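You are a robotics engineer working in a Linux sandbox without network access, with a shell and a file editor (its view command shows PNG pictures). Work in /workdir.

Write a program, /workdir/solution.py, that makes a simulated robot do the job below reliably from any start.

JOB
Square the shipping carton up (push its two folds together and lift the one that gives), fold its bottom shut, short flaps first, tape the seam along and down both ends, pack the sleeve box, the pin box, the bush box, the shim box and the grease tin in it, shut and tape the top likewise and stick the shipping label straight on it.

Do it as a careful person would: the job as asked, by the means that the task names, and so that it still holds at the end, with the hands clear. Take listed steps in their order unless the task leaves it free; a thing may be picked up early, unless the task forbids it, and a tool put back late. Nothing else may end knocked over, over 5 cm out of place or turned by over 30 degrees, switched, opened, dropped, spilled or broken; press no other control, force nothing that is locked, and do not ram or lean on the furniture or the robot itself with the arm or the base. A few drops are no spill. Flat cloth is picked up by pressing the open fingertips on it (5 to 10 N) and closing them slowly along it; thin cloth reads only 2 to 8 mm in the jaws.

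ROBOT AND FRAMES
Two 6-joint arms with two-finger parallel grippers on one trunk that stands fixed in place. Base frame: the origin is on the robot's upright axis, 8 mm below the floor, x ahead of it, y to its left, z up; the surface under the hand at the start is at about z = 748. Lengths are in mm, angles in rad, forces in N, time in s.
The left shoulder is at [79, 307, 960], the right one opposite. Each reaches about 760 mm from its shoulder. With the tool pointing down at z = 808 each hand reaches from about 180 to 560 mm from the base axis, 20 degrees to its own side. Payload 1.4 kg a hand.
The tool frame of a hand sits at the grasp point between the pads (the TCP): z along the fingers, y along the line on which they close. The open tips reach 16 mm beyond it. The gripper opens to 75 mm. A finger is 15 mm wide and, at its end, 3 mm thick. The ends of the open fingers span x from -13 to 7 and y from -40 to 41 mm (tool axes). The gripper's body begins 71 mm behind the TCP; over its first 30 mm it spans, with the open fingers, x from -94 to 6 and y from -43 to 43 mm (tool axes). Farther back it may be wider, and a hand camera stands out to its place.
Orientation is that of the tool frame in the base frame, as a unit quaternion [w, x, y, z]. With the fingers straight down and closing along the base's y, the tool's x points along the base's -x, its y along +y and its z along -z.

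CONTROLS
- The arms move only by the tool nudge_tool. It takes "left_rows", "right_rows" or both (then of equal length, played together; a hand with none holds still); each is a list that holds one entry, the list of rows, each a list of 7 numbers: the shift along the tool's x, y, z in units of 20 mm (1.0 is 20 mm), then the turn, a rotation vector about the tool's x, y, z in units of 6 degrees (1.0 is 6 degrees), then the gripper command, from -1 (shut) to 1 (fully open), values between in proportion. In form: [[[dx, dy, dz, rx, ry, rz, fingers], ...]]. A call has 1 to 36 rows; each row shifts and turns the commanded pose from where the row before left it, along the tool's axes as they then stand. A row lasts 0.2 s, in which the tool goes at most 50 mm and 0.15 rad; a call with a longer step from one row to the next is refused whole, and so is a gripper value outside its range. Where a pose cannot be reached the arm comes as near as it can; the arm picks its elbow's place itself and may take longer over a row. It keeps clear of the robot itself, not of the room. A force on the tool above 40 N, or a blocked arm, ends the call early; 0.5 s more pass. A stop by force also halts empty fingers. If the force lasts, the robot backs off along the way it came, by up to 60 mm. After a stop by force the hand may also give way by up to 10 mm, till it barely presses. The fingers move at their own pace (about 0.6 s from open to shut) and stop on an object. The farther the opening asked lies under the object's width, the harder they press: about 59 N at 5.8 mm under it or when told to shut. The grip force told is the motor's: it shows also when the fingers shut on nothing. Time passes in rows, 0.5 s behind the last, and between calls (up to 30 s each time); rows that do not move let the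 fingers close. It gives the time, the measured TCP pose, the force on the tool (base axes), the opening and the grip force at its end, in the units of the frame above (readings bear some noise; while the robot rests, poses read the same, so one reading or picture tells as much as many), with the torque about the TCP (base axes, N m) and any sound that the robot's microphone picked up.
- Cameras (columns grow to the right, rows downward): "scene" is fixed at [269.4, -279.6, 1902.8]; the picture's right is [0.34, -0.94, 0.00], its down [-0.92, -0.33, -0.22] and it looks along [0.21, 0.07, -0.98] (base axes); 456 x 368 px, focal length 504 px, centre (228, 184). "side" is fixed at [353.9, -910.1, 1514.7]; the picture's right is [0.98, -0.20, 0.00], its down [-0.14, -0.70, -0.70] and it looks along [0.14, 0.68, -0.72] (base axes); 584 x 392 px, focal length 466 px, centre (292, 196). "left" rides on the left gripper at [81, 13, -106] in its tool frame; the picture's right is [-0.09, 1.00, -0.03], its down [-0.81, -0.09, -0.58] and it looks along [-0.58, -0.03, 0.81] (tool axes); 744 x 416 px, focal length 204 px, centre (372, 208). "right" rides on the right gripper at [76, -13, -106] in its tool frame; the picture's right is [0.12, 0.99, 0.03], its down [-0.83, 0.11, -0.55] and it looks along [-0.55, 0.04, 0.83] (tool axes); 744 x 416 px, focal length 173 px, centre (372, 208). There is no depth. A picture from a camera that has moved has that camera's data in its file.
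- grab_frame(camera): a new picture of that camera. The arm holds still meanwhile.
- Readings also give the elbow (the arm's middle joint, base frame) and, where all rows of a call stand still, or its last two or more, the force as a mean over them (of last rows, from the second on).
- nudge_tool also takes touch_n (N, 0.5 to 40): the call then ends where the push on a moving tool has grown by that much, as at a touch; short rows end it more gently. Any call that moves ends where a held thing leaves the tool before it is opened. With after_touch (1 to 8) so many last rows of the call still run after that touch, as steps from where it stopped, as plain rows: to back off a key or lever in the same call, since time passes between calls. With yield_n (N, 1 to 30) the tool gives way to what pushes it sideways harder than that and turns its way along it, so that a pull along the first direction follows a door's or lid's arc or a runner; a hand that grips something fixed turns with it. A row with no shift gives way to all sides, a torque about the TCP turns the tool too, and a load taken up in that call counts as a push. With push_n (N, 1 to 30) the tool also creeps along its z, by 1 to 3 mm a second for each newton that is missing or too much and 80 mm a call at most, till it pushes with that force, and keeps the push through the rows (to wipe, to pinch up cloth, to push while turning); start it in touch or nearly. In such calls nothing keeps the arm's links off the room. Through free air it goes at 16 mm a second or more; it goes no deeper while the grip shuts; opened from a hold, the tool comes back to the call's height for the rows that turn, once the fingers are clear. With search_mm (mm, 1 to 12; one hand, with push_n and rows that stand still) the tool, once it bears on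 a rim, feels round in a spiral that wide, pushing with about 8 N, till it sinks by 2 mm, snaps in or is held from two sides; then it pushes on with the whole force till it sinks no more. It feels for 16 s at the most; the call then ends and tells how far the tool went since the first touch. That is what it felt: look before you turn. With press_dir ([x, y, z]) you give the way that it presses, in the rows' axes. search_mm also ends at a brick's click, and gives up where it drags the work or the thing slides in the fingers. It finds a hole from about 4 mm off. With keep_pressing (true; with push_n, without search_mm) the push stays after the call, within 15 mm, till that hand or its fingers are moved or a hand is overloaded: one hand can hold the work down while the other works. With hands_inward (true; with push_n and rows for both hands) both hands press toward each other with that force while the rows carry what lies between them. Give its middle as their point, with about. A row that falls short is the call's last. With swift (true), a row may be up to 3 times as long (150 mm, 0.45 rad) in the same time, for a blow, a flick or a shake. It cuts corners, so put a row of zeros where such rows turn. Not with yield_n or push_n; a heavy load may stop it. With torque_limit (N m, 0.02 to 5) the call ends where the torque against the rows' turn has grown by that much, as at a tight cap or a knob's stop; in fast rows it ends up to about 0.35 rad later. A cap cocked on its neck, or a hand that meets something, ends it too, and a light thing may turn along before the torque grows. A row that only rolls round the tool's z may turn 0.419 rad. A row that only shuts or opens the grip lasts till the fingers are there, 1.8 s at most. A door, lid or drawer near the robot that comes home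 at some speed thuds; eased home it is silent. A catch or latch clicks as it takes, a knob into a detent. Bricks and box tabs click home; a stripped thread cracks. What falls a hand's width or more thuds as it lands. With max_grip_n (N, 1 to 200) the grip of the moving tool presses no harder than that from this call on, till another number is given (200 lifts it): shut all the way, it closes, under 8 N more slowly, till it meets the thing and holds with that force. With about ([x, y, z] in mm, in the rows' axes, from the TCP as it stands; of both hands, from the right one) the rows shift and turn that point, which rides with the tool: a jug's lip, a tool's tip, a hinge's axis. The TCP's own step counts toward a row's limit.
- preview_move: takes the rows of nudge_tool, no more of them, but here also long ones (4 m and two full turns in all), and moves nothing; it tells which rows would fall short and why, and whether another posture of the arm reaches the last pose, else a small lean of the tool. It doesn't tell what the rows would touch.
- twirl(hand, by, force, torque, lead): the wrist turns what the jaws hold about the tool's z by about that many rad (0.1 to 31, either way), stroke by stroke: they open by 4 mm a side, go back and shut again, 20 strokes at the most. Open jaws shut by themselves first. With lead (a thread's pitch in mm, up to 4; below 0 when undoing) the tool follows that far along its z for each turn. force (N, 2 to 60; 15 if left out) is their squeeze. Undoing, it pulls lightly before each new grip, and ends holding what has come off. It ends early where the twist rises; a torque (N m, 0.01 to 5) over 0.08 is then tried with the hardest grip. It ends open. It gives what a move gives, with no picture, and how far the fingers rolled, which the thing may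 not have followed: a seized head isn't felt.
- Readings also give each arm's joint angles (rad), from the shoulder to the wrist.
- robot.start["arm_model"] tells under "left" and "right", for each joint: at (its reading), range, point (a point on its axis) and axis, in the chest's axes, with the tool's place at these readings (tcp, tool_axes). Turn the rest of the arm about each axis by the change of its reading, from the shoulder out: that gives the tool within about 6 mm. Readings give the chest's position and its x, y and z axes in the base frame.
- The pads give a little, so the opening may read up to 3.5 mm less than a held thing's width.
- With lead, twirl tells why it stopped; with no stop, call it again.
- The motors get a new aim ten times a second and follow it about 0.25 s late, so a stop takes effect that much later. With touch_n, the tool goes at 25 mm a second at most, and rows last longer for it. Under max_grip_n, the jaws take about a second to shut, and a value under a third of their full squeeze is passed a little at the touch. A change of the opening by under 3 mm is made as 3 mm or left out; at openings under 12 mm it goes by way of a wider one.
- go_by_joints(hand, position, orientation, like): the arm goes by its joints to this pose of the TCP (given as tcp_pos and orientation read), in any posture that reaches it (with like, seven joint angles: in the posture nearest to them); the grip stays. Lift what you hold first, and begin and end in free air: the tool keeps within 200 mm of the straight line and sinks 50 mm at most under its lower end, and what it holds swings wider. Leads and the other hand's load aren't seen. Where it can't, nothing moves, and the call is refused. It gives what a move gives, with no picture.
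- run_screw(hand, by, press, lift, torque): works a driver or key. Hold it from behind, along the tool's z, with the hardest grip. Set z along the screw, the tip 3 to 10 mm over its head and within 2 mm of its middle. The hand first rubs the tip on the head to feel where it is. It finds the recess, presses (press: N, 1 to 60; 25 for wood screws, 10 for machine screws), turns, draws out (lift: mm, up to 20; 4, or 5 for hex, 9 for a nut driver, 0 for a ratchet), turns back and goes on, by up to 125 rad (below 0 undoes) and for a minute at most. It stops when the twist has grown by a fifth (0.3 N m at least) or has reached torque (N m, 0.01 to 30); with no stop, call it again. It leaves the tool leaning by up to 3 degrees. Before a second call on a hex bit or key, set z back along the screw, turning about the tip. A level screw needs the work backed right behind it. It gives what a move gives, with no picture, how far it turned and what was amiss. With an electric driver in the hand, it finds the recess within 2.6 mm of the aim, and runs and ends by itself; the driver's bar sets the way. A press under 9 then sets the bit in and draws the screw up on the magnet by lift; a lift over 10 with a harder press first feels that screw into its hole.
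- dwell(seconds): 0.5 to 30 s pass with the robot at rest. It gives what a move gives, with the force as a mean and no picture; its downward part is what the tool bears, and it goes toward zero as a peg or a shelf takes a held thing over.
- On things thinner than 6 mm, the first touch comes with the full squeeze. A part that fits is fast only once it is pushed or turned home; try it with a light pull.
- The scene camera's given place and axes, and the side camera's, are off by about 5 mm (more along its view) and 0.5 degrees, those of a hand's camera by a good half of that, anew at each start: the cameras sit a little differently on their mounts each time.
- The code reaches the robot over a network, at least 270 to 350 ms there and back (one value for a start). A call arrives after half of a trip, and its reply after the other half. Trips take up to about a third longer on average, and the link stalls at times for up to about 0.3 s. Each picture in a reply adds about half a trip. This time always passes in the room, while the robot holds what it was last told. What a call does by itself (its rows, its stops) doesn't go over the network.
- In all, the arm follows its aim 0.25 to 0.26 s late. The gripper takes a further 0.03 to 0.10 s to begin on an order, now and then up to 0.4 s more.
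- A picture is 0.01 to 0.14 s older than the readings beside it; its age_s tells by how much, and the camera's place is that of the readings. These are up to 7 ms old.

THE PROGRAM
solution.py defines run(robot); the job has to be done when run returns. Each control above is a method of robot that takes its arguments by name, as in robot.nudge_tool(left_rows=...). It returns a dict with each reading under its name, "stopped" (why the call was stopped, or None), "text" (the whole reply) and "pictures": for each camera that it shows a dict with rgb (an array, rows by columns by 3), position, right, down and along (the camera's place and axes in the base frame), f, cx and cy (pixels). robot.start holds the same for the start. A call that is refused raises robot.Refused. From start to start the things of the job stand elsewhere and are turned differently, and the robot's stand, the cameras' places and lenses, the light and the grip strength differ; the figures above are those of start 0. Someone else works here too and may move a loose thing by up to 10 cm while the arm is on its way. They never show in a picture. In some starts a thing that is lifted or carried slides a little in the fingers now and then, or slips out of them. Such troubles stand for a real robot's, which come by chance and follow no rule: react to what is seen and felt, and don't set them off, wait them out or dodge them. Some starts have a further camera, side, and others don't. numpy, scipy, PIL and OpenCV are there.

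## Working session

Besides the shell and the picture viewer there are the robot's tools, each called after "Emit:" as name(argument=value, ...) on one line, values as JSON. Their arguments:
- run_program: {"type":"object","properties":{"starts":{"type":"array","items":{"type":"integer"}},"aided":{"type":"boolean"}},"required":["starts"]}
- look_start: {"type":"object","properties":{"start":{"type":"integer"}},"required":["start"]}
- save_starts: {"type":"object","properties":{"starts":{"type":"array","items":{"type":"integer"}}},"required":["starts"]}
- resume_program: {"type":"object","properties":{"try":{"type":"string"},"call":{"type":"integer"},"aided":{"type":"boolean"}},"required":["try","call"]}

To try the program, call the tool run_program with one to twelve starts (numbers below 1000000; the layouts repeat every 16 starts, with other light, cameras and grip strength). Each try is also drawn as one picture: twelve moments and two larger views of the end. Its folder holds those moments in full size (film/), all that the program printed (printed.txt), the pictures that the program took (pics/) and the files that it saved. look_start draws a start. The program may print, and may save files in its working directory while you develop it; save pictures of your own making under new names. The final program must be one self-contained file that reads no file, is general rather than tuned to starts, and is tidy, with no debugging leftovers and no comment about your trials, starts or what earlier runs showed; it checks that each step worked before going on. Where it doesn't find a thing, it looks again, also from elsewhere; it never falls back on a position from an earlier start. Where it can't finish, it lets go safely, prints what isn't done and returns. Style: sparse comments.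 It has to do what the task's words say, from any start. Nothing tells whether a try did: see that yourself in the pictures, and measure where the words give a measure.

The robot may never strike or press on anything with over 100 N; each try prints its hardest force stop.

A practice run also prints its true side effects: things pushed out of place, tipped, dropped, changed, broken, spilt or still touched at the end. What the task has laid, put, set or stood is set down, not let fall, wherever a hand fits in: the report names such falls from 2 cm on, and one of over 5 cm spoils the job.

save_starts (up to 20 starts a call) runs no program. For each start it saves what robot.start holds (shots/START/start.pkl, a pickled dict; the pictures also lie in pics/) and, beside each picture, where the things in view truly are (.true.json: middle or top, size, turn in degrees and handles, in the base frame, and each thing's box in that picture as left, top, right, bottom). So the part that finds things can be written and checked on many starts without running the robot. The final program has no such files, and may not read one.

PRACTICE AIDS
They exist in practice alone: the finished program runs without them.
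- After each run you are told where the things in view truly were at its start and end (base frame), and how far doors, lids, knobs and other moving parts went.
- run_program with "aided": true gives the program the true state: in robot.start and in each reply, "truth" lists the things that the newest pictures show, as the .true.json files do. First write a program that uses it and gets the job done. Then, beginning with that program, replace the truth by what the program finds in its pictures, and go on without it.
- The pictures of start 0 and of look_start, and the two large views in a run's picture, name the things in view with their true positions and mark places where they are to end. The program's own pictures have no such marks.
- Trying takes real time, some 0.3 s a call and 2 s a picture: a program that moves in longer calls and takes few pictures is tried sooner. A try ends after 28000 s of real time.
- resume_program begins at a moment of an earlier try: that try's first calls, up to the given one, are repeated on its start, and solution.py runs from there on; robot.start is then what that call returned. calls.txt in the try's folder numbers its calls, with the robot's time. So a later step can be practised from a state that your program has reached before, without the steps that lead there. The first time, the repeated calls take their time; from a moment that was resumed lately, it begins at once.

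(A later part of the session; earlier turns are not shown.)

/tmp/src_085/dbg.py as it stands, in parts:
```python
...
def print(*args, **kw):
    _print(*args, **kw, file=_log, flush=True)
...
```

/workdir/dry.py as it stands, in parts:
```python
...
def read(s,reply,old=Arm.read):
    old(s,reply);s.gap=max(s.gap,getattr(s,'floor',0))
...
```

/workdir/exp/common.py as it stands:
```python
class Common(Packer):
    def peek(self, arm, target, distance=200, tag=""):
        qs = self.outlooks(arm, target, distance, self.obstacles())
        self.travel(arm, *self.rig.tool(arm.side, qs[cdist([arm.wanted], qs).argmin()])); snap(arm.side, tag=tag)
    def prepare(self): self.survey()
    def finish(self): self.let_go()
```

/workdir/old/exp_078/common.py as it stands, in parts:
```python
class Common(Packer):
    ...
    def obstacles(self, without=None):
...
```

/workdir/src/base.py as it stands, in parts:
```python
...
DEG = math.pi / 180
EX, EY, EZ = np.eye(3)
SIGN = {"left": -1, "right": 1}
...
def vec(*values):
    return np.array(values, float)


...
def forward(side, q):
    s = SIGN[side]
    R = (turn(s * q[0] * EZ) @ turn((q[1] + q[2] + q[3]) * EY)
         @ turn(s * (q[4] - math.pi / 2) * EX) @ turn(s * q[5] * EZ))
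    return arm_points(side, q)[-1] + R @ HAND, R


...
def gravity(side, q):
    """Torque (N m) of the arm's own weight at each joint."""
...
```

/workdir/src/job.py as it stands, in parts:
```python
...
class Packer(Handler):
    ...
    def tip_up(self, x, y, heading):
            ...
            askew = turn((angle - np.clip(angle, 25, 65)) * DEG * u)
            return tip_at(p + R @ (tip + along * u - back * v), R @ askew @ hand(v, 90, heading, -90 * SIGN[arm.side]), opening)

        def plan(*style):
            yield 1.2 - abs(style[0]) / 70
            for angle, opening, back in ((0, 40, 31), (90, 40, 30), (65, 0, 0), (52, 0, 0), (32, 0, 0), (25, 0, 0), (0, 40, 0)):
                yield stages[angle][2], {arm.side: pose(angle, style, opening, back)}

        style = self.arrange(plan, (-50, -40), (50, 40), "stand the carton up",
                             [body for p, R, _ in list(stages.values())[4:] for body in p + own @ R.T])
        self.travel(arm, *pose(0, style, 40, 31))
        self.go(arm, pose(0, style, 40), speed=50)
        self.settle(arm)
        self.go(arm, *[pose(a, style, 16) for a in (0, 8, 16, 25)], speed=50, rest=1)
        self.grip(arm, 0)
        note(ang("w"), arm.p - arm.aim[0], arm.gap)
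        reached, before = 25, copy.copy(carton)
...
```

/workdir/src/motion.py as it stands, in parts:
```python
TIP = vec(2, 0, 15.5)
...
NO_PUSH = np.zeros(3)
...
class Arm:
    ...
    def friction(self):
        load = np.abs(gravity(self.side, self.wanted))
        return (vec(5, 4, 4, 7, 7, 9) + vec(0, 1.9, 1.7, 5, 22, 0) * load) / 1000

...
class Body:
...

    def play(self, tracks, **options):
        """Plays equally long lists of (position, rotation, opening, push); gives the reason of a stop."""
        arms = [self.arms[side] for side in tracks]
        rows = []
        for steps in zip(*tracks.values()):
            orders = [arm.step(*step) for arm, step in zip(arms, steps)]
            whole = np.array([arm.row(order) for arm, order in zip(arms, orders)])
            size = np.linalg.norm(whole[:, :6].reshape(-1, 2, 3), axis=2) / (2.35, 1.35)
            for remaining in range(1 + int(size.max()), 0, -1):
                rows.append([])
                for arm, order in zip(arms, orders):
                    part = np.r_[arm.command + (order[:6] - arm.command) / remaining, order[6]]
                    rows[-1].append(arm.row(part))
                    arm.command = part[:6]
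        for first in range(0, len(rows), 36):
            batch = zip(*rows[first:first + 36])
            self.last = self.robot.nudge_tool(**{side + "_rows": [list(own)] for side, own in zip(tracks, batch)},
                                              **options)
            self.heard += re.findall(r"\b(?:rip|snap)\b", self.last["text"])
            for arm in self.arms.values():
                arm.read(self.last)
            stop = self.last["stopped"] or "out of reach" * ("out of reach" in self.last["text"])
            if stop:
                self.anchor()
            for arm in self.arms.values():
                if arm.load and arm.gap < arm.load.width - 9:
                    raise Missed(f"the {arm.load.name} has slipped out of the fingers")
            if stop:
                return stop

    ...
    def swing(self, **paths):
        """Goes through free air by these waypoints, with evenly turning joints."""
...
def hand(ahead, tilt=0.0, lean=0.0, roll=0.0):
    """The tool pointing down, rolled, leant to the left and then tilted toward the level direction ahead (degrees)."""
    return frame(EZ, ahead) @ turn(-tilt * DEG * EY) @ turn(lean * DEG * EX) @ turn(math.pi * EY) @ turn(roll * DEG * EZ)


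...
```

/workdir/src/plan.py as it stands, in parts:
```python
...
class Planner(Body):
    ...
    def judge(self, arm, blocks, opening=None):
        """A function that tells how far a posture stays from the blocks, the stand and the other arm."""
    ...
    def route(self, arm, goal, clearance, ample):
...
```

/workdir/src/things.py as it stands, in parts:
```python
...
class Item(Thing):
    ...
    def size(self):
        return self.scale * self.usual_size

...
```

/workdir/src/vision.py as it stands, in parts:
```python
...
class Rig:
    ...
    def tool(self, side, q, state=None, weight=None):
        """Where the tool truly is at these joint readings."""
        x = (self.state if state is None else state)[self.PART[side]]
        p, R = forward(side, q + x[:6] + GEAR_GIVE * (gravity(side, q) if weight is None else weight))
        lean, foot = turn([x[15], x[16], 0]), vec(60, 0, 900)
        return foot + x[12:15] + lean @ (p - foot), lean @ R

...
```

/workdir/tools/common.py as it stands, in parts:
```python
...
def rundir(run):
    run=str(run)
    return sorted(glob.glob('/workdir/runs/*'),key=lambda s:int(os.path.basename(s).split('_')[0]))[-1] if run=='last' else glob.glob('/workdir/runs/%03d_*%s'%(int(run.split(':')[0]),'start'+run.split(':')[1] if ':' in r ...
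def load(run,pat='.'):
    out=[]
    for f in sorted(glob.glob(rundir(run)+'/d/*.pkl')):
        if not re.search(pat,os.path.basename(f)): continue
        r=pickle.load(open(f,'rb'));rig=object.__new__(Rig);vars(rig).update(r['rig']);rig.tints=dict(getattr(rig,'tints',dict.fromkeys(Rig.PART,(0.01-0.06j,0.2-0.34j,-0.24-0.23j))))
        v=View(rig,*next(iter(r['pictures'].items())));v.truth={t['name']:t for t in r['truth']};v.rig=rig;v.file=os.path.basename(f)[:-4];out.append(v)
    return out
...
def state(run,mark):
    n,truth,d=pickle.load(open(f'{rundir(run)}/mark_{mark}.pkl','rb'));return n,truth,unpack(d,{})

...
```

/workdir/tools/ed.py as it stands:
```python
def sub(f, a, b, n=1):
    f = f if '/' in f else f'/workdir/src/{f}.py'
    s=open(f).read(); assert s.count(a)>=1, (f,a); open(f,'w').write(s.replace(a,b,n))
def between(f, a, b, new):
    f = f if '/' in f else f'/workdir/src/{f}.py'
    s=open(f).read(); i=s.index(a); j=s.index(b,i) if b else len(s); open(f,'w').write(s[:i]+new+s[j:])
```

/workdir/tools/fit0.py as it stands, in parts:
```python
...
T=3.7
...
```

```bash
cd /workdir && for d in runs/08[0-9]_* runs/09[0-2]_*; do if grep -q "== square" $d/log.txt 2>/dev/null; then echo -n "$(basename $d): "; awk '/^watch/{w=$0} /== square/{f=1; print w} /== stand_up/{f=0} f' $d/log.txt | grep -o "w=[0-9.]* in \[[^]]*\]\( tilt [0-9]*\)\?\|stand the carton up \[[^]]*\]" | sed 's/stand the carton up//; s/ in / /; s/, /,/g; s/ tilt /t/; s/w=//' | tr '\n' '|' | cut -c1-210; echo; fi; done; ./lg 092 43 | awk '/== stand_up/{f=1} /== shut /{f=0} f' | cut -c1-130 | head -40
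```

```text
080_start22:  [0. 0.]|87.8 [521,-83,884,-79]t23|87.8 [371,-186,956,-83]t51|87.9 [483,-172,914,-82]t90|88.3 [492,-175,914,-79]t90|88.6 [493,-174,914,-69]t90|87.8 [492,-172,914,-58]t90|87.4 [491,-170,914,-47]t90|87.4 [487,-17

081_start24:  [0. 0.]|87.7 [547,-99,879,-104]t23|87.5 [334,-149,947,-89]t51|88.0 [442,-146,910,-88]t90|

083_start29: 
084_start24: 89.0 [496,-90,822,-103]t0| [0. 0.]|88.3 [546,-99,881,-104]t24|88.3 [332,-149,950,-89]t51|87.5 [440,-144,910,-88]t90|87.5 [440,-144,910,-88]t90|

085_start29: 88.5 [434,-217,810,-96]t0| [-20.   -8.9]|85.3 [484,-216,872,-98]t25|85.2 [319,-187,940,-85]t51|83.5 [426,-153,898,-89]t90|83.5 [426,-153,897,-89]t90|

085_start40: 89.3 [494,-92,822,-104]t0| [0. 0.]|87.9 [544,-101,882,-105]t24|87.9 [335,-150,950,-90]t51|87.1 [442,-147,910,-87]t90|87.1 [442,-148,910,-87]t90|

086_start32: 91.9 [508,-294,826,-110]t0| [0. 0.]|90.5 [554,-307,875,-112]t21|90.1 [290,-204,952,-87]t53|90.2 [401,-194,915,-86]t91|90.2 [398,-195,914,-86]t90|

086_start34: 91.9 [421,-105,815,-112]| [0. 0.]|89.8 [470,-118,875,-113]|89.2 [308,-194,943,-85]|88.5 [417,-187,902,-84]|88.5 [417,-186,902,-84]t90|

088_start33: 91.9 [451,-214,814,-106]t0| [0. 0.]|91.0 [493,-226,875,-105]t25|90.3 [310,-193,944,-83]t51|89.3 [426,-176,901,-82]t90|89.3 [426,-176,901,-82]t90|

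089_start35: 92.0 [437,-283,824,-95]t0| [ 20.5 -27. ]|90.4 [487,-283,884,-96]t25|89.7 [317,-192,951,-83]t51|88.9 [429,-171,911,-82]t90|88.9 [429,-171,911,-82]t90|

089_start37: 91.7 [420,-89,828,-83]t0| [0. 0.]|90.1 [468,-81,888,-84]t24|90.0 [287,-238,957,-83]t51|89.4 [396,-223,916,-81]t90|89.4 [396,-223,915,-81]t90|

091_start36: 92.0 [491,-273,813,-103]t0| [0. 0.]|90.3 [541,-282,871,-104]t24|89.9 [347,-160,938,-89]t52|90.3 [414,-156,915,-87]t75|89.1 [458,-155,900,-87]t90|

091_start38: 91.9 [483,-99,827,-81]t0| [0. 0.]|90.2 [533,-86,884,-82]t23|90.1 [317,-193,954,-86]t52|90.4 [385,-183,929,-84]t76|88.9 [426,-177,914,-82]t90|

091_start39: 92.0 [421,-167,809,-88]t0| [-14.3   0. ]|89.1 [470,-161,870,-89]t24|88.8 [294,-192,935,-85]t51|89.9 [364,-184,913,-83]t76|87.0 [396,-176,897,-78]t90|

092_start41: 94.1 [404,-108,819,-73]t0| [-14.9 -21.7]|90.8 [437,-95,885,-71]t27|85.1 [306,-184,952,-81]t52|81.4 [380,-167,924,-81]t71|81.1 [425,-159,906,-81]t90|

092_start42: 92.0 [414,-175,823,-77]t0| [-11.2 -17.8]|88.1 [460,-158,882,-78]t24|88.1 [298,-191,951,-84]t51|88.1 [369,-181,929,-83]t75|86.9 [402,-173,911,-80]t90|

092_start43: 91.2 [433,-234,813,-101]| [-2.4  0. ]|89.7 [478,-240,876,-102]|89.7 [317,-194,942,-85]|89.7 [385,-186,917,-84]|87.8 [432,-181,900,-83]t90|

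092_start44: 91.9 [482,-263,818,-109]t0| [0. 0.]|89.6 [531,-275,878,-109]t24|89.4 [314,-193,945,-84]t51|90.2 [381,-183,921,-83]t75|88.4 [422,-177,906,-81]t90|

== stand_up call 192 t 442 
fold the flaps [ 0.  14.3 23.9 84.3  8.  23.3 81.8] 0.55 0.55 1l ball[-4, -12, -44]@[381, -93, 914] | 0.55 1r ball[-4, -12, -44]@[
  12 [10.9 13.6] [3.9 3.7] lbf=16.8 rbf=15.5 fbf=-0.2 kbf=0.8 in [433, -182, 900, -83] tilt 90
  25 [22.8 26.7] [4.1 3.5] lbf=27.9 rbf=27.6 fbf=-0.2 kbf=0.8 in [433, -182, 900, -83] tilt 90
  39 [38.5 40.4] [4.1 3.4] lbf=42.5 rbf=39.9 fbf=-0.2 kbf=0.4 in [433, -182, 900, -83] tilt 90
  57 [55.8 57. ] [4.2 3.4] lbf=57.6 rbf=54.2 fbf=-0.9 kbf=-0.6 in [433, -182, 900, -83] tilt 90
  77 [73.9 76.2] [4.5 3.5] lbf=73.3 rbf=71.4 fbf=-1.8 kbf=-1.5 in [433, -182, 900, -83] tilt 90
  99 [109.7 102.3] [3.6 3.1] lbf=114.9 rbf=99.4 fbf=-1.5 kbf=-1.5 in [433, -183, 900, -83] tilt 90
  131 [148.  134.8] [2.  2.8] lbf=147.1 rbf=131.4 fbf=-1.5 kbf=? in [433, -182, 900, -83] tilt 90
  150 [152.9 150.5] [1.7 2.7] lbf=152.3 rbf=147.5 fbf=-1.5 kbf=? in [433, -182, 900, -83] tilt 90
watch [ 414.1 -184.1  864.1] [-0.3  1.6] 0.7 88.3 [-3. 88. -1. 87.] [0.79, 0.78, 0.68] w=87.4 in [431, -180, 900, -82] tilt 90
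fold the flaps [19.2 41.  49.3 57.3  7.1 47.9 -5.7] 0.76 
  12 [75.1 24. ] [2.1 4.1] lbf=91.6 rbf=88.0 fbf=0.1 kbf=-1.5 in [464, -173, 900, -85] tilt 90
  38 [52.5 35.6] [2.1 4.3] lbf=91.6 rbf=87.9 fbf=1.0 kbf=-1.5 in [485, -164, 900, -80] tilt 90
  54 [44.8 36.7] [2.9 5.9] lbf=91.6 rbf=87.9 fbf=-0.7 kbf=-1.5 in [490, -147, 901, -71] tilt 89
  58 [43.7 36.1] [4.2 7.8] lbf=91.6 rbf=87.9 fbf=-0.8 kbf=-1.5 in [490, -147, 901, -71] tilt 89
  58 [44.7 36.7] [5.3 9.7] lbf=91.6 rbf=87.9 fbf=-1.0 kbf=-1.5 in [490, -147, 901, -71] tilt 89
  58 [45.5 37.4] [ 6.5 10.4] lbf=91.6 rbf=87.9 fbf=-2.2 kbf=-1.5 in [491, -147, 901, -71] tilt 90
  59 [47.5 37.3] [ 7.5 10.4] lbf=91.6 rbf=87.9 fbf=-2.2 kbf=-1.5 in [491, -146, 901, -71] tilt 90
  59 [49.8 37. ] [ 8.4 10.4] lbf=91.6 rbf=87.9 fbf=-2.2 kbf=-1.5 in [491, -146, 901, -71] tilt 89
  59 [107.4  86.1] [4.  7.9] lbf=91.5 rbf=87.7 fbf=2.8 kbf=-1.2 in [447, -118, 900, -30] tilt 90
  90 [103.3  90.7] [2.8 7.9] lbf=91.5 rbf=87.7 fbf=5.9 kbf=-1.2 in [447, -119, 900, -30] tilt 90
watch [ 433.2 -110.2  864.1] [19.1 73.9] 47.8 88.3 [ 3. 92. -7. 93.] [0.16, 0.16, 0.49] w=87.4 in [446, -108, 900, -34] tilt 90
move the carton [79.9  0.  27.  49.2 42.6 11.4  0.2] 0.79 
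w=92.3 in [439, -189, 900, -86] tilt 90 [-2.8  0.2  0.3] [-1.2 -0.2 -4.2]
watch [ 420.8 -189.2  864.1] [ 0.8 -4.2] -1.3 91.6 [ 3. 92. -7. 93.] [0.75, 0.71, 0.07] w=92.4 in [440, -189, 900, -86] tilt 90
fold the flaps [ 19.6  43.2  48.   52.9  10.   48.3 -12.9] 0.75 
  12 [14.2 15.3] [5.  4.9] lbf=91.5 rbf=87.7 fbf=11.0 kbf=14.8 in [439, -189, 900, -86] tilt 90
  28 [33.4 28.1] [4.5 4.9] lbf=91.5 rbf=88.1 fbf=24.4 kbf=32.5 in [439, -189, 900, -86] tilt 90
  45 [51.  44.5] [4.  4.9] lbf=91.5 rbf=88.5 fbf=41.0 kbf=49.4 in [439, -190, 900, -85] tilt 90
  64 [55.7 62.7] [4.7 5.1] lbf=91.5 rbf=88.9 fbf=59.6 kbf=56.5 in [439, -190, 900, -85] tilt 90
  78 [68.1 78.7] [5.6 5. ] lbf=91.5 rbf=89.3 fbf=74.1 kbf=68.1 in [439, -190, 900, -85] tilt 90
  90 [89.7 92. ] [5.7 4.8] lbf=91.5 rbf=90.3 fbf=86.2 kbf=90.3 in [439, -190, 900, -85] tilt 90
watch [ 422.3 -187.   864.1] [1.6 2.1] 0.0 92.9 [49. 91. 52. 93.] [0.81, 0.78, 0.46] w=92.4 in [439, -190, 900, -85] tilt 90
```

```bash
cd /workdir && cat tools/tr.py; python3 tools/tr.py 092:43 212 224 fbf kbf | cut -c1-220; ./lg 092 43 | awk '/== pack/{f=1} /== shut2/{f=0} f' | cut -c1-130 | sed -n 9,44p
```

```text
#!/usr/bin/env python3
"""tr.py RUN:START FROM TO [names...] : per call tool lag, push, gap and truths"""
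exec(open('/workdir/tools/common.py').read())
r,st=sys.argv[1].split(':');d=f'/workdir/runs/{int(r):03d}_start{st}'
J=state(sys.argv[1],sorted(glob.glob(d+'/mark_*'),key=os.path.getmtime)[-1].split('mark_')[1][:-4])[2]
f=open(d+'/trace.pkl','rb');I=lambda v:str(np.round(v).astype(int).tolist()).replace(' ','')
while True:
    try: n,arms,tr=pickle.load(f)
    except EOFError: break
    if not int(sys.argv[2])<=n<=int(sys.argv[3]): continue
    o=[]
    for s,(q,w,push,gap) in arms.items():
        if '-'+s[0] in sys.argv: continue
        p=J.rig.tool(s,q)[0];o.append(f"{s[0]}{I(p)} lag{I(p-J.rig.tool(s,w)[0])}"+(f" F{I(push)}" if push.any() else '')+f" g{gap:.1f}")
    for nm in sys.argv[4:]:
        t=[v for k,v in tr.items() if k.endswith(nm)]
        if t: t=t[0];o.append(f"{nm}:{I(t.get('centre',t.get('top')))} {t.get('now',t.get('yaw')):.0f}/{t.get('tilt','')}")
    print(n,*o)
212 l[267,429,1002] lag[-3,-1,2] g0.0 r[413,-255,964] lag[-6,-1,-3] g0.0
213 l[267,429,1002] lag[-3,-1,2] g0.0 r[334,-255,1045] lag[-1,0,1] g0.0
215 l[282,-97,1082] lag[-4,-2,1] g0.0 r[334,-255,1045] lag[-1,0,0] g0.0
217 l[282,-97,1082] lag[-4,-2,1] g0.0 r[267,-430,999] lag[-3,0,-1] g0.0
218 l[512,-163,996] lag[-1,5,-11] g0.0 r[267,-430,999] lag[-3,0,-1] g0.0
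219 l[512,-163,996] lag[-2,5,-11] g0.0 r[309,-197,1009] lag[0,3,0] g0.0
220 l[507,-168,992] lag[0,2,-6] g0.0 r[316,-197,998] lag[0,1,0] g0.0
221 l[506,-168,991] lag[-1,2,-6] g0.0 r[315,-198,996] lag[0,0,-2] g0.0
222 l[506,-171,1004] lag[0,-1,7] g0.0 r[315,-198,997] lag[0,1,-1] g0.0
223 l[505,-166,986] lag[-2,3,-11] g0.0 r[315,-198,997] lag[0,1,-1] g0.0
224 l[506,-167,990] lag[-1,3,-8] g0.0 r[315,-198,997] lag[0,1,-1] g0.0
watch [ 417.2 -197.   789.9] [-0.4  0.6] 0.4 89.2 [-0. 12.  1.  2.] [0.7, 0.67, 0.7] w=89.0 in [434, -195, 742, -71] tilt 90
move the carton [75.   0.  27.  55.2 42.6 24.5  0.3] 0.62 
w=89.0 in [438, -184, 742, -84] tilt 90 [-3.3  0.5  1.4] [-2.1  1.  -3.9]
watch [ 419.1 -186.7  789.9] [-0.9 -1.7] -0.0 88.8 [-0. 12.  1.  2.] [0.72, 0.0, 0.05] w=89.0 in [438, -184, 742, -84] tilt 90
fold the flaps [ 0.   9.7 31.4 84.7  0.7 26.8 81.4] 0.9 
  12 [22.  33.5] [2.9 1.9] ltf=64.5 rtf=59.3 ftf=0.1 ktf=1.1 in [438, -184, 742, -84] tilt 90
  36 [43.5 48.4] [2.2 1.5] ltf=64.5 rtf=59.3 ftf=0.1 ktf=1.1 in [438, -184, 742, -84] tilt 90
  62 [65.9 69.6] [1.8 1.5] ltf=69.9 rtf=65.4 ftf=0.1 ktf=1.1 in [438, -184, 742, -84] tilt 90
  88 [91.5 89.8] [1.5 1.5] ltf=95.5 rtf=86.5 ftf=0.1 ktf=1.1 in [438, -184, 742, -84] tilt 90
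  102 [103.1 102. ] [1.5 1.5] ltf=104.9 rtf=99.5 ftf=0.1 ktf=1.1 in [438, -184, 742, -84] tilt 90
watch [ 421.  -185.5  789.9] [1.9 1.2] 0.1 89.2 [ 0. 55.  1. 61.] [0.8, 0.77, 0.64] w=89.0 in [438, -184, 742, -84] tilt 90
fold the flaps [10.4 34.4 63.6 64.  -9.1 27.7  9.7] 0.87 
hold the short flaps down [-57.4  -1.9 -15.4  -7. ] 0.38 0.38 0r ball[-65, -34, -81]@[371, -242, 841] | 0.38 1r ball[-65, 34, -81]
bar [-3.8 -0.4 -5.4] ltf=100.3 rtf=? ftf=0.1 ktf=0.0 in [438, -184, 742, -84] tilt 90
  12 [16.8] [4.8] ltf=101.0 rtf=? ftf=15.7 ktf=-0.4 in [438, -184, 742, -84] tilt 90
  31 [32.8] [4.6] ltf=101.0 rtf=? ftf=32.9 ktf=-0.4 in [437, -184, 742, -84] tilt 90
  38 [45.] [4.] ltf=101.0 rtf=? ftf=43.5 ktf=-0.4 in [437, -184, 742, -84] tilt 90
away ltf=87.4 rtf=85.4 ftf=44.0 ktf=-0.4 in [437, -184, 742, -84] tilt 90
  12 [50.2 13.2] [4.1 5.1] ltf=87.6 rtf=85.8 ftf=47.5 ktf=10.2 in [437, -184, 742, -84] tilt 90
  27 [50.1 23.5] [3.  5.4] ltf=87.6 rtf=85.8 ftf=47.6 ktf=20.5 in [437, -184, 742, -84] tilt 90
  40 [49.1 38. ] [2.2 5.6] ltf=87.6 rtf=86.7 ftf=47.5 ktf=35.5 in [437, -184, 742, -84] tilt 90
  57 [47.3 59.2] [3.  5.4] ltf=87.7 rtf=88.1 ftf=50.0 ktf=57.6 in [437, -184, 742, -84] tilt 90
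  69 [60.8 69.1] [3.8 5.3] ltf=88.2 rtf=88.6 ftf=59.3 ktf=66.7 in [437, -184, 742, -84] tilt 90
  84 [67.6 81.8] [5.3 5.6] ltf=88.6 rtf=89.1 ftf=63.8 ktf=76.9 in [437, -184, 742, -84] tilt 90
  90 [81.  94.5] [6.1 5.2] ltf=89.7 rtf=89.7 ftf=79.3 ktf=89.7 in [437, -184, 742, -84] tilt 90
  90 [89.7 95.5] [6.1 4.7] ltf=89.9 rtf=89.9 ftf=90.2 ktf=90.2 in [437, -184, 742, -84] tilt 90
watch [ 420.  -185.9  789.9] [-1.  -0.4] 0.1 89.0 [51. 88. 51. 87.] [0.81, 0.79, 0.52] w=88.9 in [437, -184, 742, -84] tilt 90
```

```bash
cd /workdir && python3 tools/tr.py 092:43 225 228 | cut -c1-220; cat tools/jl.py; python3 tools/jl.py 092:43 218 227 l | cut -c1-200; python3 tools/tr.py 092:43 260 270 -r | cut -c1-220
```

```text
225 l[502,-170,983] lag[-1,0,-8] g0.0 r[319,-197,991] lag[-1,1,-1] g0.0
226 l[458,-165,932] lag[-28,4,-57] F[-3,0,-4] g0.0 r[345,-200,982] lag[10,-1,-8] F[3,0,-4] g0.0
227 l[455,-163,957] lag[1,4,-18] F[-1,0,-2] g0.0 r[371,-198,982] lag[4,2,5] F[2,0,-3] g0.0
228 l[455,-160,961] lag[15,8,1] F[-1,0,-2] g0.0 r[381,-193,981] lag[-2,8,20] F[2,0,-4] g0.0
#!/usr/bin/env python3
"""jl.py RUN:START FROM TO side : wanted - joints and command - joints (mrad)"""
exec(open('/workdir/tools/common.py').read())
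import ast
d=rundir(sys.argv[1]);s={'l':'left','r':'right'}[sys.argv[4]];f=open(d+'/trace.pkl','rb')
L={int(l.split()[0]):ast.literal_eval(l.split(' LAG ')[1]) for l in open(d+'/text.txt')}
while True:
    try: n,arms,tr=pickle.load(f)
    except EOFError: break
    if int(sys.argv[2])<=n<=int(sys.argv[3]): print(n,np.round(1000*(arms[s][1]-arms[s][0])).astype(int).tolist(),L[n][s=='right'],arms[s][0].round(2).tolist() if n==int(sys.argv[2]) else '')
218 [3, 6, -34, 0, -1, 8] [-2, 31, -20, -13, -9, -1] [0.78, 0.82, 0.95, 0.26, 1.42, -0.28]
219 [3, 6, -34, 0, 1, 8] [-2, 31, -20, -13, -7, -1] 
220 [3, 0, -15, 7, 4, 0] [8, -26, -1, -24, 14, 11] 
221 [1, 1, -19, 9, 0, -3] [9, -24, -29, 20, 12, 6] 
222 [-3, 3, 15, -8, -5, -3] [5, -23, -14, 11, 7, 6] 
223 [1, -1, -24, 1, -2, -3] [-2, 17, -14, -8, -7, 6] 
224 [1, 1, -20, 3, -2, -7] [-2, 19, -30, -6, -7, 2] 
225 [-1, -10, -1, -4, -1, -8] [4, -36, 13, -26, 8, 1] 
226 [-23, -46, -30, -96, 23, -20] [2, -33, 15, 16, -14, 6] 
227 [4, -24, -3, -14, -6, -5] [17, -33, 23, 22, -17, 11] 
260 l[521,-178,1007] lag[-1,1,0] g0.0
261 l[521,-178,1007] lag[-1,1,0] g0.0
262 l[520,-180,992] lag[4,-1,-5] g0.0
263 l[516,-181,1003] lag[0,-2,6] g0.0
264 l[514,-178,994] lag[-2,1,-3] g0.0
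265 l[515,-177,994] lag[-1,2,-3] g0.0
266 l[517,-180,1002] lag[1,0,5] g0.0
267 l[514,-180,993] lag[5,-1,2] g0.0
268 l[490,-183,989] lag[-3,-6,0] F[-3,0,-4] g0.0
269 l[468,-183,980] lag[-5,-7,-3] F[-3,0,-4] g0.0
270 l[448,-181,966] lag[-6,-8,-3] F[-2,0,-4] g0.0
```

```bash
cd /workdir && cat > tools/fric.py <<'EOF'
exec(open('/workdir/tools/common.py').read())
import ast
for d in sorted(glob.glob('/workdir/runs/09[12]_*')+glob.glob('/workdir/runs/089_*')+glob.glob('/workdir/runs/086_*')) if len(sys.argv)<2 else sorted(glob.glob(f'/workdir/runs/{sys.argv[1]}_*')):
    L={int(l.split()[0]):ast.literal_eval(l.split(' LAG ')[1]) for l in open(d+'/text.txt')}
    f=open(d+'/trace.pkl','rb');T=[]
    while True:
        try: T.append(pickle.load(f)[:2])
        except EOFError: break
    o=[]
    for s in SIGN:
        rat=[[] for _ in range(6)];fin=[];cnt=0
        for (n0,a0),(n,a),(n1,a1) in zip(T,T[1:],T[2:]):
            q,w,push,gap=a[s]
            still=np.abs(w-a0[s][1]).max()<3e-4 and not push.any() and not a0[s][2].any() and abs(gap-a0[s][3])<1
            c=q+np.array(L[n][s=='right'])/1e3;c0=a0[s][0]+np.array(L[n0][s=='right'])/1e3
            if still and np.abs(c-c0).max()>.002:
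                cnt+=1
                fm=(vec(5,4,4,7,7,9)+vec(0,1.9,1.7,5,22,0)*np.abs(gravity(s,w)))
                if gap<1 or gap>58:
                    for j in range(6): rat[j].append(abs(L[n][s=='right'][j])/fm[j])
                if np.abs(w-a1[s][1]).max()>3e-4 or a1[s][2].any(): fin.append(np.linalg.norm(forward(s,q)[0]-forward(s,w)[0]))
        o.append(f"{s[0]} {' '.join('%.1f'%np.percentile(r,90) for r in rat) if rat[0] else ''} n{cnt}/{len(fin)} miss {np.percentile(fin,[50,90,100]).round(1) if fin else ''}")
    print(d[-11:],' | '.join(o))
EOF
python3 tools/fric.py
```

```text
086_start32 l 3.6 15.2 21.9 38.6 6.8 1.8 n32/7 miss [  1.7  65.1 157.7] | r 3.2 1.7 5.3 3.4 2.5 2.3 n66/13 miss [ 2.2  4.3 13. ]
086_start33 l 0.8 1.0 1.6 1.2 1.1 0.6 n12/3 miss [1.5 1.6 1.6] | r 0.8 1.3 1.4 1.3 1.0 0.1 n2/1 miss [0.9 0.9 0.9]
086_start34 l 1.4 1.4 2.4 2.8 1.2 1.0 n90/20 miss [1.3 2.6 4.7] | r 1.6 1.2 2.2 2.2 1.3 1.3 n71/17 miss [1.4 3.4 5. ]
089_start35 l 1.5 1.6 4.2 3.0 1.2 1.7 n36/10 miss [1.6 6.9 9.8] | r 2.5 1.5 2.5 1.6 1.4 1.2 n40/9 miss [ 1.6  8.  23.5]
089_start36 l 1.2 0.8 1.0 0.7 1.1 0.8 n5/1 miss [2. 2. 2.] | r  n0/0 miss 
089_start37 l 2.0 1.4 1.6 2.7 2.1 1.0 n81/17 miss [1.3 3.5 5.5] | r 1.8 1.5 3.4 2.9 1.5 1.6 n132/34 miss [1.4 4.6 7.9]
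091_start36 l 1.4 1.2 1.9 1.8 1.4 1.0 n126/30 miss [1.6 4.4 5.5] | r 2.2 1.6 2.8 3.3 1.3 1.1 n127/36 miss [1.7 4.6 7.4]
091_start38 l 2.8 2.0 2.5 2.1 2.5 1.6 n110/21 miss [2.7 5.  7. ] | r 1.6 1.7 2.2 2.3 1.6 1.3 n152/40 miss [1.9 3.4 9.3]
091_start39 l 2.6 1.6 2.5 2.0 2.2 1.3 n62/16 miss [ 1.4  5.8 10.5] | r 1.4 1.3 2.7 2.4 1.2 1.2 n102/31 miss [1.3 2.1 8.7]
092_start41 l 1.0 1.0 1.5 1.5 1.2 0.7 n18/6 miss [1.3 1.7 1.8] | r 1.0 1.4 2.7 1.7 1.1 0.3 n11/3 miss [0.8 1.1 1.1]
092_start42 l 2.4 1.4 2.5 1.6 1.7 1.1 n103/22 miss [1.4 4.6 9.7] | r 3.1 1.9 3.7 4.9 2.0 2.5 n144/41 miss [2.1 5.7 9.9]
092_start43 l 2.0 1.4 1.7 2.3 1.6 0.9 n63/17 miss [1.4 4.2 8.2] | r 1.6 1.7 3.2 3.5 1.7 2.0 n146/42 miss [ 1.7  5.  11. ]
092_start44 l 1.5 1.3 1.9 1.7 1.1 1.2 n98/20 miss [2.  3.9 8.9] | r 2.2 1.3 2.4 1.8 1.3 1.3 n123/35 miss [ 1.6  4.7 24.9]
```

```bash
cd /workdir && cat > /tmp/e.py <<'EOF'
exec(open('/workdir/tools/ed.py').read())
sub('motion','def play(self, tracks, **options):','def play(self, tracks, ease=1, **options):')
sub('motion','for remaining in range(1 + int(size.max()), 0, -1):','for remaining in range(int(size.max()) + (1 if rows else ease), 0, -1):')
EOF
python3 /tmp/e.py; cat > exp/f1.py <<'EOF'
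class Job(Common):
    def fric(self):
        for x, y, z, tilt, lean, roll in ((270, 430, 1000, 14, 0, 0), (380, 250, 900, 10, 20, 80), (520, 200, 1000, 45, 0, 0), (640, 250, 920, 70, 0, 90), (480, 150, 930, 30, 50, 60)):
            self.swing(**{side: (vec(x, -s * y, z), hand(EX, tilt, s * lean, -s * roll), 0) for side, s in SIGN.items()})
            lags = {side: [] for side in SIGN}
            q0 = {side: arm.wanted for side, arm in self.arms.items()}
            for a, b in ((0, 1), (1, 0), (0, 1)):
                self.play({side: [(*self.rig.tool(side, q0[side] + t * vec(.06, -.06, .06, .06, .06, .06)), 0, NO_PUSH) for t in [*np.linspace(a, b, 7)[1:], b]] for side in SIGN})
                for side, arm in self.arms.items(): lags[side].append((arm.command - arm.joints) * (1, -1, 1, 1, 1, 1))
            for side, arm in self.arms.items():
                l = np.array(lags[side]) * 1000
                print(side[0], "f", (l[2] - l[1]) / 2, "bias", (l[2] + l[1]) / 2, "ratio", (l[2] - l[1]) / 2000 / arm.friction(), "g", gravity(side, arm.wanted)[1:5])
STEPS = ["fric"]
EOF
./build.py exp/f1.py
```

```text
(no output)
```

Emit:
run_program(starts=[43,41], aided=true)

```text
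start 43: the program ran to its end; ended at 53 s after 20 calls; force stops 0; side effects: none; picture: runs/093_start43/film.png
truly, at the start (base frame, mm): shipping carton middle [452.0, -324.0, 736.0], turned -99.0 degrees; sleeve box middle [344.0, -115.0, 748.0], turned -22.0 degrees; shipping carton inside top [411.0, -317.0, 813.0], turned -99.0 degrees; pin box middle [356.0, -5.0, 748.0], turned -13.0 degrees; bush box middle [387.0, 83.0, 750.0], turned 176.0 degrees; shim box middle [513.0, 121.0, 747.0], turned 78.0 degrees; grease tin middle [465.0, -124.0, 750.0], turned -170.0 degrees; shipping label middle [613.0, -49.0, 809.0], turned -95.0 degrees; shipping carton left bottom flap middle [377.0, -276.0, 743.0], turned to 0.0 degrees (shut 90.0, open 0.0); shipping carton front bottom flap middle [367.0, -310.0, 736.0], turned to 0.0 degrees (shut 90.0, open 0.0); shipping carton left wall middle [458.0, -289.0, 743.0], turned to 2.0 degrees (shut 90.0, open 0.0); shipping carton back bottom flap middle [343.0, -457.0, 745.0], turned to 0.0 degrees (shut 90.0, open 0.0); shipping carton left top flap middle [539.0, -303.0, 743.0], turned to 0.0 degrees (shut 90.0, open 0.0); shipping carton back wall middle [428.0, -472.0, 745.0], turned to 178.0 degrees (shut 90.0, open 0.0); shipping carton front top flap middle [538.0, -338.0, 736.0], turned to 0.0 degrees (shut 90.0, open 0.0); shipping carton back top flap middle [513.0, -486.0, 745.0], turned to 0.0 degrees (shut 90.0, open 0.0)
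truly, at the end (base frame, mm): shipping carton middle [452.0, -324.0, 736.0], turned -99.0 degrees; sleeve box middle [344.0, -115.0, 748.0], turned -22.0 degrees; shipping carton inside top [411.0, -317.0, 813.0], turned -99.0 degrees; pin box middle [356.0, -5.0, 748.0], turned -13.0 degrees; bush box middle [387.0, 83.0, 750.0], turned 176.0 degrees; shim box middle [513.0, 121.0, 747.0], turned 78.0 degrees; grease tin middle [465.0, -124.0, 750.0], turned -170.0 degrees; shipping label middle [613.0, -49.0, 809.0], turned -95.0 degrees; shipping carton left wall middle [458.0, -289.0, 743.0], turned to 2.0 degrees (shut 90.0, open 0.0); shipping carton left bottom flap middle [377.0, -276.0, 743.0], turned to 0.0 degrees (shut 90.0, open 0.0); shipping carton left top flap middle [539.0, -303.0, 743.0], turned to 0.0 degrees (shut 90.0, open 0.0); label feeder middle [639.0, -52.0, 772.0], turned -95.0 degrees; shipping carton front bottom flap middle [367.0, -310.0, 736.0], turned to 0.0 degrees (shut 90.0, open 0.0); shipping carton front top flap middle [538.0, -338.0, 736.0], turned to 0.0 degrees (shut 90.0, open 0.0); leaflet middle [723.0, -364.0, 867.0], turned -87.0 degrees; shipping carton back wall middle [428.0, -472.0, 745.0], turned to 178.0 degrees (shut 90.0, open 0.0)
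truly, parts that move: shipping carton left bottom flap turns from 90 (shut) to 0 (open) degrees: 0 at the start, 0 to 0 on the way, 0 at the end; shipping carton front bottom flap turns from 90 (shut) to 0 (open) degrees: 0 at the start, 0 to 0 on the way, 0 at the end; shipping carton left wall turns from 90 (shut) to 0 (open) degrees: 2 at the start, 2 to 2 on the way, 2 at the end; shipping carton back bottom flap turns from 90 (shut) to 0 (open) degrees: 0 at the start, 0 to 0 on the way, 0 at the end; shipping carton left top flap turns from 90 (shut) to 0 (open) degrees: 0 at the start, 0 to 0 on the way, 0 at the end; shipping carton back wall turns from 90 (shut) to 0 (open) degrees: 178 at the start, 178 to 178 on the way, 178 at the end; shipping carton front top flap turns from 90 (shut) to 0 (open) degrees: 0 at the start, 0 to 0 on the way, 0 at the end; shipping carton back top flap turns from 90 (shut) to 0 (open) degrees: 0 at the start, 0 to 0 on the way, 0 at the end

start 41: the program ran to its end; ended at 54 s after 20 calls; force stops 0; side effects: none; picture: runs/093_start41/film.png
truly, at the start (base frame, mm): shipping carton middle [510.0, -198.0, 742.0], turned -76.0 degrees; sleeve box middle [391.0, 7.0, 754.0], turned 149.0 degrees; shipping carton inside top [470.0, -209.0, 819.0], turned -76.0 degrees; pin box middle [339.0, 101.0, 754.0], turned -10.0 degrees; bush box middle [364.0, 198.0, 756.0], turned 12.0 degrees; shim box middle [470.0, 105.0, 753.0], turned -93.0 degrees; grease tin middle [489.0, -14.0, 756.0], turned -78.0 degrees; shipping label middle [579.0, 40.0, 816.0], turned -74.0 degrees; shipping carton left bottom flap middle [422.0, -184.0, 749.0], turned to 0.0 degrees (shut 90.0, open 0.0);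 shipping carton front bottom flap middle [427.0, -219.0, 742.0], turned to 0.0 degrees (shut 90.0, open 0.0); shipping carton left wall middle [502.0, -164.0, 749.0], turned to 2.0 degrees (shut 90.0, open 0.0); label feeder middle [604.0, 47.0, 778.0], turned -74.0 degrees; shipping carton back bottom flap middle [463.0, -365.0, 751.0], turned to 0.0 degrees (shut 90.0, open 0.0); shipping carton left top flap middle [582.0, -144.0, 749.0], turned to 0.0 degrees (shut 90.0, open 0.0); shipping carton right bottom flap middle [475.0, -398.0, 745.0], turned to -0.0 degrees (shut 90.0, open 0.0); shipping carton front top flap middle [594.0, -177.0, 742.0], turned to 0.0 degrees (shut 90.0, open 0.0)
truly, at the end (base frame, mm): shipping carton middle [510.0, -198.0, 742.0], turned -76.0 degrees; sleeve box middle [391.0, 7.0, 754.0], turned 149.0 degrees; shipping carton inside top [470.0, -209.0, 819.0], turned -76.0 degrees; pin box middle [339.0, 101.0, 754.0], turned -10.0 degrees; bush box middle [364.0, 198.0, 756.0], turned 12.0 degrees; shim box middle [470.0, 105.0, 753.0], turned -93.0 degrees; grease tin middle [489.0, -14.0, 756.0], turned -78.0 degrees; shipping label middle [579.0, 40.0, 816.0], turned -74.0 degrees; shipping carton left bottom flap middle [422.0, -184.0, 749.0], turned to 0.0 degrees (shut 90.0, open 0.0); shipping carton left wall middle [502.0, -164.0, 749.0], turned to 2.0 degrees (shut 90.0, open 0.0); shipping carton front bottom flap middle [427.0, -219.0, 742.0], turned to 0.0 degrees (shut 90.0, open 0.0); shipping carton left top flap middle [582.0, -144.0, 749.0], turned to 0.0 degrees (shut 90.0, open 0.0); shipping carton front top flap middle [594.0, -177.0, 742.0], turned to 0.0 degrees (shut 90.0, open 0.0); label feeder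 middle [604.0, 47.0, 778.0], turned -74.0 degrees; shipping carton back bottom flap middle [463.0, -365.0, 751.0], turned to 0.0 degrees (shut 90.0, open 0.0); shipping carton back wall middle [547.0, -344.0, 751.0], turned to 178.0 degrees (shut 90.0, open 0.0)
truly, parts that move: shipping carton left bottom flap turns from 90 (shut) to 0 (open) degrees: 0 at the start, 0 to 0 on the way, 0 at the end; shipping carton front bottom flap turns from 90 (shut) to 0 (open) degrees: 0 at the start, 0 to 0 on the way, 0 at the end; shipping carton left wall turns from 90 (shut) to 0 (open) degrees: 2 at the start, 2 to 2 on the way, 2 at the end; shipping carton back bottom flap turns from 90 (shut) to 0 (open) degrees: 0 at the start, 0 to 0 on the way, 0 at the end; shipping carton left top flap turns from 90 (shut) to 0 (open) degrees: 0 at the start, 0 to 0 on the way, 0 at the end; shipping carton right bottom flap turns from 90 (shut) to 0 (open) degrees: -0 at the start, -0 to -0 on the way, -0 at the end; shipping carton front top flap turns from 90 (shut) to 0 (open) degrees: 0 at the start, 0 to 0 on the way, 0 at the end; shipping carton back wall turns from 90 (shut) to 0 (open) degrees: 178 at the start, 178 to 178 on the way, 178 at the end
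```

```bash
cd /workdir && for d in runs/093_*; do echo $d; sort -s -k1,1 $d/log.txt | sed 's/  */ /g; s/\[ /[/g'; done
```

```text
runs/093_start41
== fric call 20 t 54 
l f [3.5 8.3 12.8 6.2 8.9 5.5] bias [-2.6 1.4 -1.6 -1.2 -3.8 -1.3] ratio [0.7 0.8 1. 0.8 1.3 0.6] g [3.3 4.8 0.2 0. ]
l f [2.5 13.8 12.5 10.4 7.4 3. ] bias [-2.4 2.2 0. -4.6 -2. 0.4] ratio [0.5 1. 1. 1.3 0.9 0.3] g [4.9 4.7 0.2 0.1]
l f [6. 17.7 13.2 14.1 9. 8. ] bias [-2.4 2.2 -3.8 -2.3 -2.1 -1.9] ratio [1.2 1. 1. 1.2 1. 0.9] g [7. 5.7 1. -0.1]
l f [2.5 23.5 12.9 16.1 4.4 9.5] bias [-0.2 1.7 -4.1 -3. 2.5 2. ] ratio [0.5 1.1 1. 1.2 0.5 1.1] g [9. 4.9 1.4 -0.1]
l f [3.5 17.9 13.8 10.1 11. 6.5] bias [-2.2 3.3 2.8 -6.7 -4.1 -0. ] ratio [0.7 1.1 1.1 0.9 0.9 0.7] g [6.8 5.1 0.8 0.2]
r f [6. 13.8 14.3 7.7 10.4 8. ] bias [-0.1 1.9 -1.1 -0.7 -2.3 1.2] ratio [1.2 1.3 1.2 1. 1.5 0.9] g [3.3 4.8 0.2 0. ]
r f [3.5 15.8 15. 5.4 7.9 7. ] bias [-1.4 0.2 -2.5 -2.6 -2.5 -1.6] ratio [0.7 1.2 1.3 0.7 0.9 0.8] g [4.9 4.7 0.2 0.1]
r f [4.5 20.7 14.2 9.6 9. 9.5] bias [-0.9 1.2 -4.8 -2.8 -0.1 2.6] ratio [0.9 1.2 1. 0.8 1. 1.1] g [7. 5.7 1. -0.1]
r f [3.5 25. 13.4 13.6 6.4 10. ] bias [1.8 2.2 0.4 -8.5 2.5 1.5] ratio [0.7 1.2 1.1 1. 0.7 1.1] g [9. 4.9 1.4 -0.1]
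r f [5.5 21.4 15.8 6.6 12. 8.5] bias [0.8 1.8 -0.2 -3.2 -1.1 -2. ] ratio [1.1 1.3 1.2 0.6 1. 0.9] g [6.8 5.1 0.8 0.2]
runs/093_start43
== fric call 20 t 52 
l f [4. 9.8 11.8 8.7 9.9 4. ] bias [-5.1 -1.1 -5.6 3.3 -2.8 -2.8] ratio [0.8 1. 1. 1.1 1.4 0.4] g [3.3 4.8 0.2 0. ]
l f [2.5 18.3 19.5 3.9 8.4 2.5] bias [-6.4 -0.3 -5. 0.9 -6. -4.1] ratio [0.5 1.4 1.6 0.5 1. 0.3] g [4.9 4.7 0.2 0.1]
l f [5.5 21.7 14.2 15.1 10. 6.5] bias [-1.9 4.2 4.2 -6.3 0.9 -0.4] ratio [1.1 1.3 1. 1.3 1.1 0.7] g [7. 5.7 1. -0.1]
l f [4.5 28. 16.4 17.6 7.4 6.5] bias [-0.2 3.2 -0.6 -4.5 3.5 3. ] ratio [0.9 1.3 1.3 1.3 0.9 0.7] g [9. 4.9 1.4 -0.1]
l f [8. 21.4 11.3 9.6 13.5 5.5] bias [0.3 1.8 -2.7 -0.2 -1.6 1. ] ratio [1.6 1.3 0.9 0.9 1.1 0.6] g [6.8 5.1 0.8 0.2]
r f [5.5 8.3 10.8 11.2 7.9 8.5] bias [-2.6 -3.6 -8.6 0.8 -0.8 -4.3] ratio [1.1 0.8 0.9 1.4 1.1 0.9] g [3.3 4.8 0.2 0. ]
r f [1. 17.3 15. 8.9 7.4 5. ] bias [-0.9 -1.3 -5.5 0.9 -3. -1.6] ratio [0.2 1.3 1.3 1.1 0.9 0.6] g [4.9 4.7 0.2 0.1]
r f [6.5 19.7 14.7 11.1 10. 7.5] bias [-0.9 4.2 -0.3 -5.3 -1.1 -2.4] ratio [1.3 1.1 1.1 0.9 1.1 0.8] g [7. 5.7 1. -0.1]
r f [5. 29. 16.9 15.6 11.4 8. ] bias [0.3 0.2 -3.1 -5.5 2.5 0.5] ratio [1. 1.4 1.4 1.1 1.3 0.9] g [9. 4.9 1.4 -0.1]
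r f [5.5 20.9 17.3 8.1 12. 11. ] bias [-2.2 3.3 -0.7 -0.7 -5.1 -2.5] ratio [1.1 1.2 1.4 0.7 1. 1.2] g [6.8 5.1 0.8 0.2]
```

```bash
cd /workdir; cat > tools/tf.py <<'EOF'
exec(open('/workdir/tools/common.py').read())
d=rundir(sys.argv[1]);J=state(sys.argv[1],'stand_up')[2];f=open(d+'/trace.pkl','rb');I=lambda v:str(np.round(v).astype(int).tolist()).replace(' ','')
while True:
    try: n,arms,tr=pickle.load(f)
    except EOFError: break
    if not int(sys.argv[2])<=n<=int(sys.argv[3]): continue
    o=[]
    for s,(q,w,push,gap) in arms.items():
        p,R=J.rig.tool(s,q);o.append(f"{s[0]}tip{I(p+R@TIP)} z{I(100*R[:,2])} y{I(100*R[:,1])}")
    for nm in ('front bottom flap','back bottom flap'):
        t=tr.get('shipping carton '+nm)
        if t: o.append(f"{nm[0]}{I(t['centre'])} {t['now']:.0f}")
    print(n,*o)
EOF
python3 tools/tf.py 092:43 218 227;  python3 tools/tf.py 092:43 266 269
```

```text
218 ltip[520,-173,987] z[52,-68,-52] y[85,47,24] rtip[269,-431,984] z[21,-11,-97] y[44,90,0] f[383,-185,960] -1 b[537,-172,943] -2
219 ltip[519,-173,987] z[52,-68,-52] y[85,47,24] rtip[307,-185,998] z[-2,75,-66] y[-8,66,75] f[382,-185,960] -1 b[537,-172,944] -2
220 ltip[515,-177,982] z[53,-69,-50] y[85,47,24] rtip[313,-186,988] z[-2,75,-66] y[-9,66,75] f[387,-179,945] -1 b[542,-174,945] -2
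221 ltip[514,-177,982] z[53,-69,-50] y[85,48,24] rtip[313,-186,986] z[-2,75,-66] y[-8,66,75] f[387,-179,945] -1 b[542,-174,945] -2
222 ltip[515,-180,995] z[53,-69,-48] y[84,48,25] rtip[312,-186,987] z[-2,75,-66] y[-7,66,75] f[387,-179,945] -1 b[542,-174,945] -2
223 ltip[513,-176,977] z[52,-68,-51] y[85,47,24] rtip[312,-186,987] z[-2,75,-66] y[-7,66,75] f[387,-179,945] -1 b[542,-174,945] -2
224 ltip[514,-176,980] z[53,-68,-51] y[85,48,23] rtip[312,-186,987] z[-2,75,-66] y[-7,66,75] f[387,-179,945] -1 b[542,-174,945] -2
225 ltip[510,-180,973] z[52,-69,-51] y[85,48,23] rtip[316,-185,981] z[-2,75,-66] y[-9,66,75] f[387,-179,945] -1 b[542,-174,945] -2
226 ltip[464,-174,921] z[43,-64,-63] y[89,43,17] rtip[344,-189,971] z[0,73,-68] y[-11,67,73] f[388,-179,945] 0 b[542,-174,945] -2
227 ltip[463,-172,947] z[52,-67,-53] y[85,48,23] rtip[369,-187,972] z[0,76,-65] y[-10,65,75] f[410,-177,945] 1 b[562,-157,945] -2
266 ltip[525,-189,993] z[52,-71,-48] y[85,48,22] rtip[318,-183,988] z[6,75,-66] y[4,66,75] f[364,-195,945] 1 b[517,-177,945] -1
267 ltip[522,-190,984] z[52,-71,-48] y[85,48,22] rtip[324,-182,981] z[5,75,-66] y[5,66,75] f[364,-194,945] 1 b[516,-177,945] -0
268 ltip[498,-193,980] z[50,-72,-48] y[86,46,21] rtip[340,-185,976] z[5,74,-67] y[4,66,75] f[370,-194,944] 11 b[505,-178,943] 15
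269 ltip[475,-193,970] z[49,-73,-48] y[87,45,20] rtip[357,-185,971] z[4,75,-66] y[5,66,75] f[378,-194,941] 24 b[495,-179,939] 32
```

```bash
cd /workdir && cat > /tmp/t.py <<'EOF'
exec(open('/workdir/tools/common.py').read())
d=rundir('092:43');J=state('092:43','stand_up')[2];f=open(d+'/trace.pkl','rb');T={}
while True:
    try: n,arms,tr=pickle.load(f);T[n]=arms,tr
    except EOFError: break
J.carton.flaps[0,1::2]=88*DEG
print(J.carton.p, [ (n,T[n][1].get('shipping carton back bottom flap',{}).get('centre')) for n in (213,215,217,218)])
a,b=T[217][0]['left'][1],T[218][0]['left'][1]
J.right.wanted=T[217][0]['right'][1];J.left.wanted=a;J.left.opening=0
c=J.judge(J.left,J.obstacles(),0)
print(a.round(2).tolist(),b.round(2).tolist(),len(J.route(J.left,b,c,18)))
for t in np.linspace(0.5,1,11):
    q=a+t*(b-a);p,R=J.rig.tool('left',q);print(round(t,2),p+R@TIP,round(c(q),1))
EOF
python3 /tmp/t.py; grep -E "^21[78] " runs/092_start43/text.txt | cut -c1-250
```

```text
[ 414.3 -185.7  864.1] [(213, [509.0, -176.0, 945.0]), (215, [509.0, -176.0, 945.0]), (217, [509.0, -176.0, 945.0]), (218, [537.0, -172.0, 943.0])]
217 time_s: 510.4 | right joints allow a turn about the tool's z of: [2.269, -2.094] LAG [[-3, 19, -6, 4, -10, -3], [-1, 17, 6, 8, 2, 3]]
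218 time_s: 513.9 | left joints allow a turn about the tool's z of: [1.745, -2.269] LAG [[-2, 31, -20, -13, -9, -1], [-1, 17, 6, 8, 2, 3]]Traceback (most recent call last):
  File "/tmp/t.py", line 10, in <module>
    c=J.judge(J.left,J.obstacles(),0)
      ^^^^^^^
AttributeError: 'Bot' object has no attribute 'judge'
```

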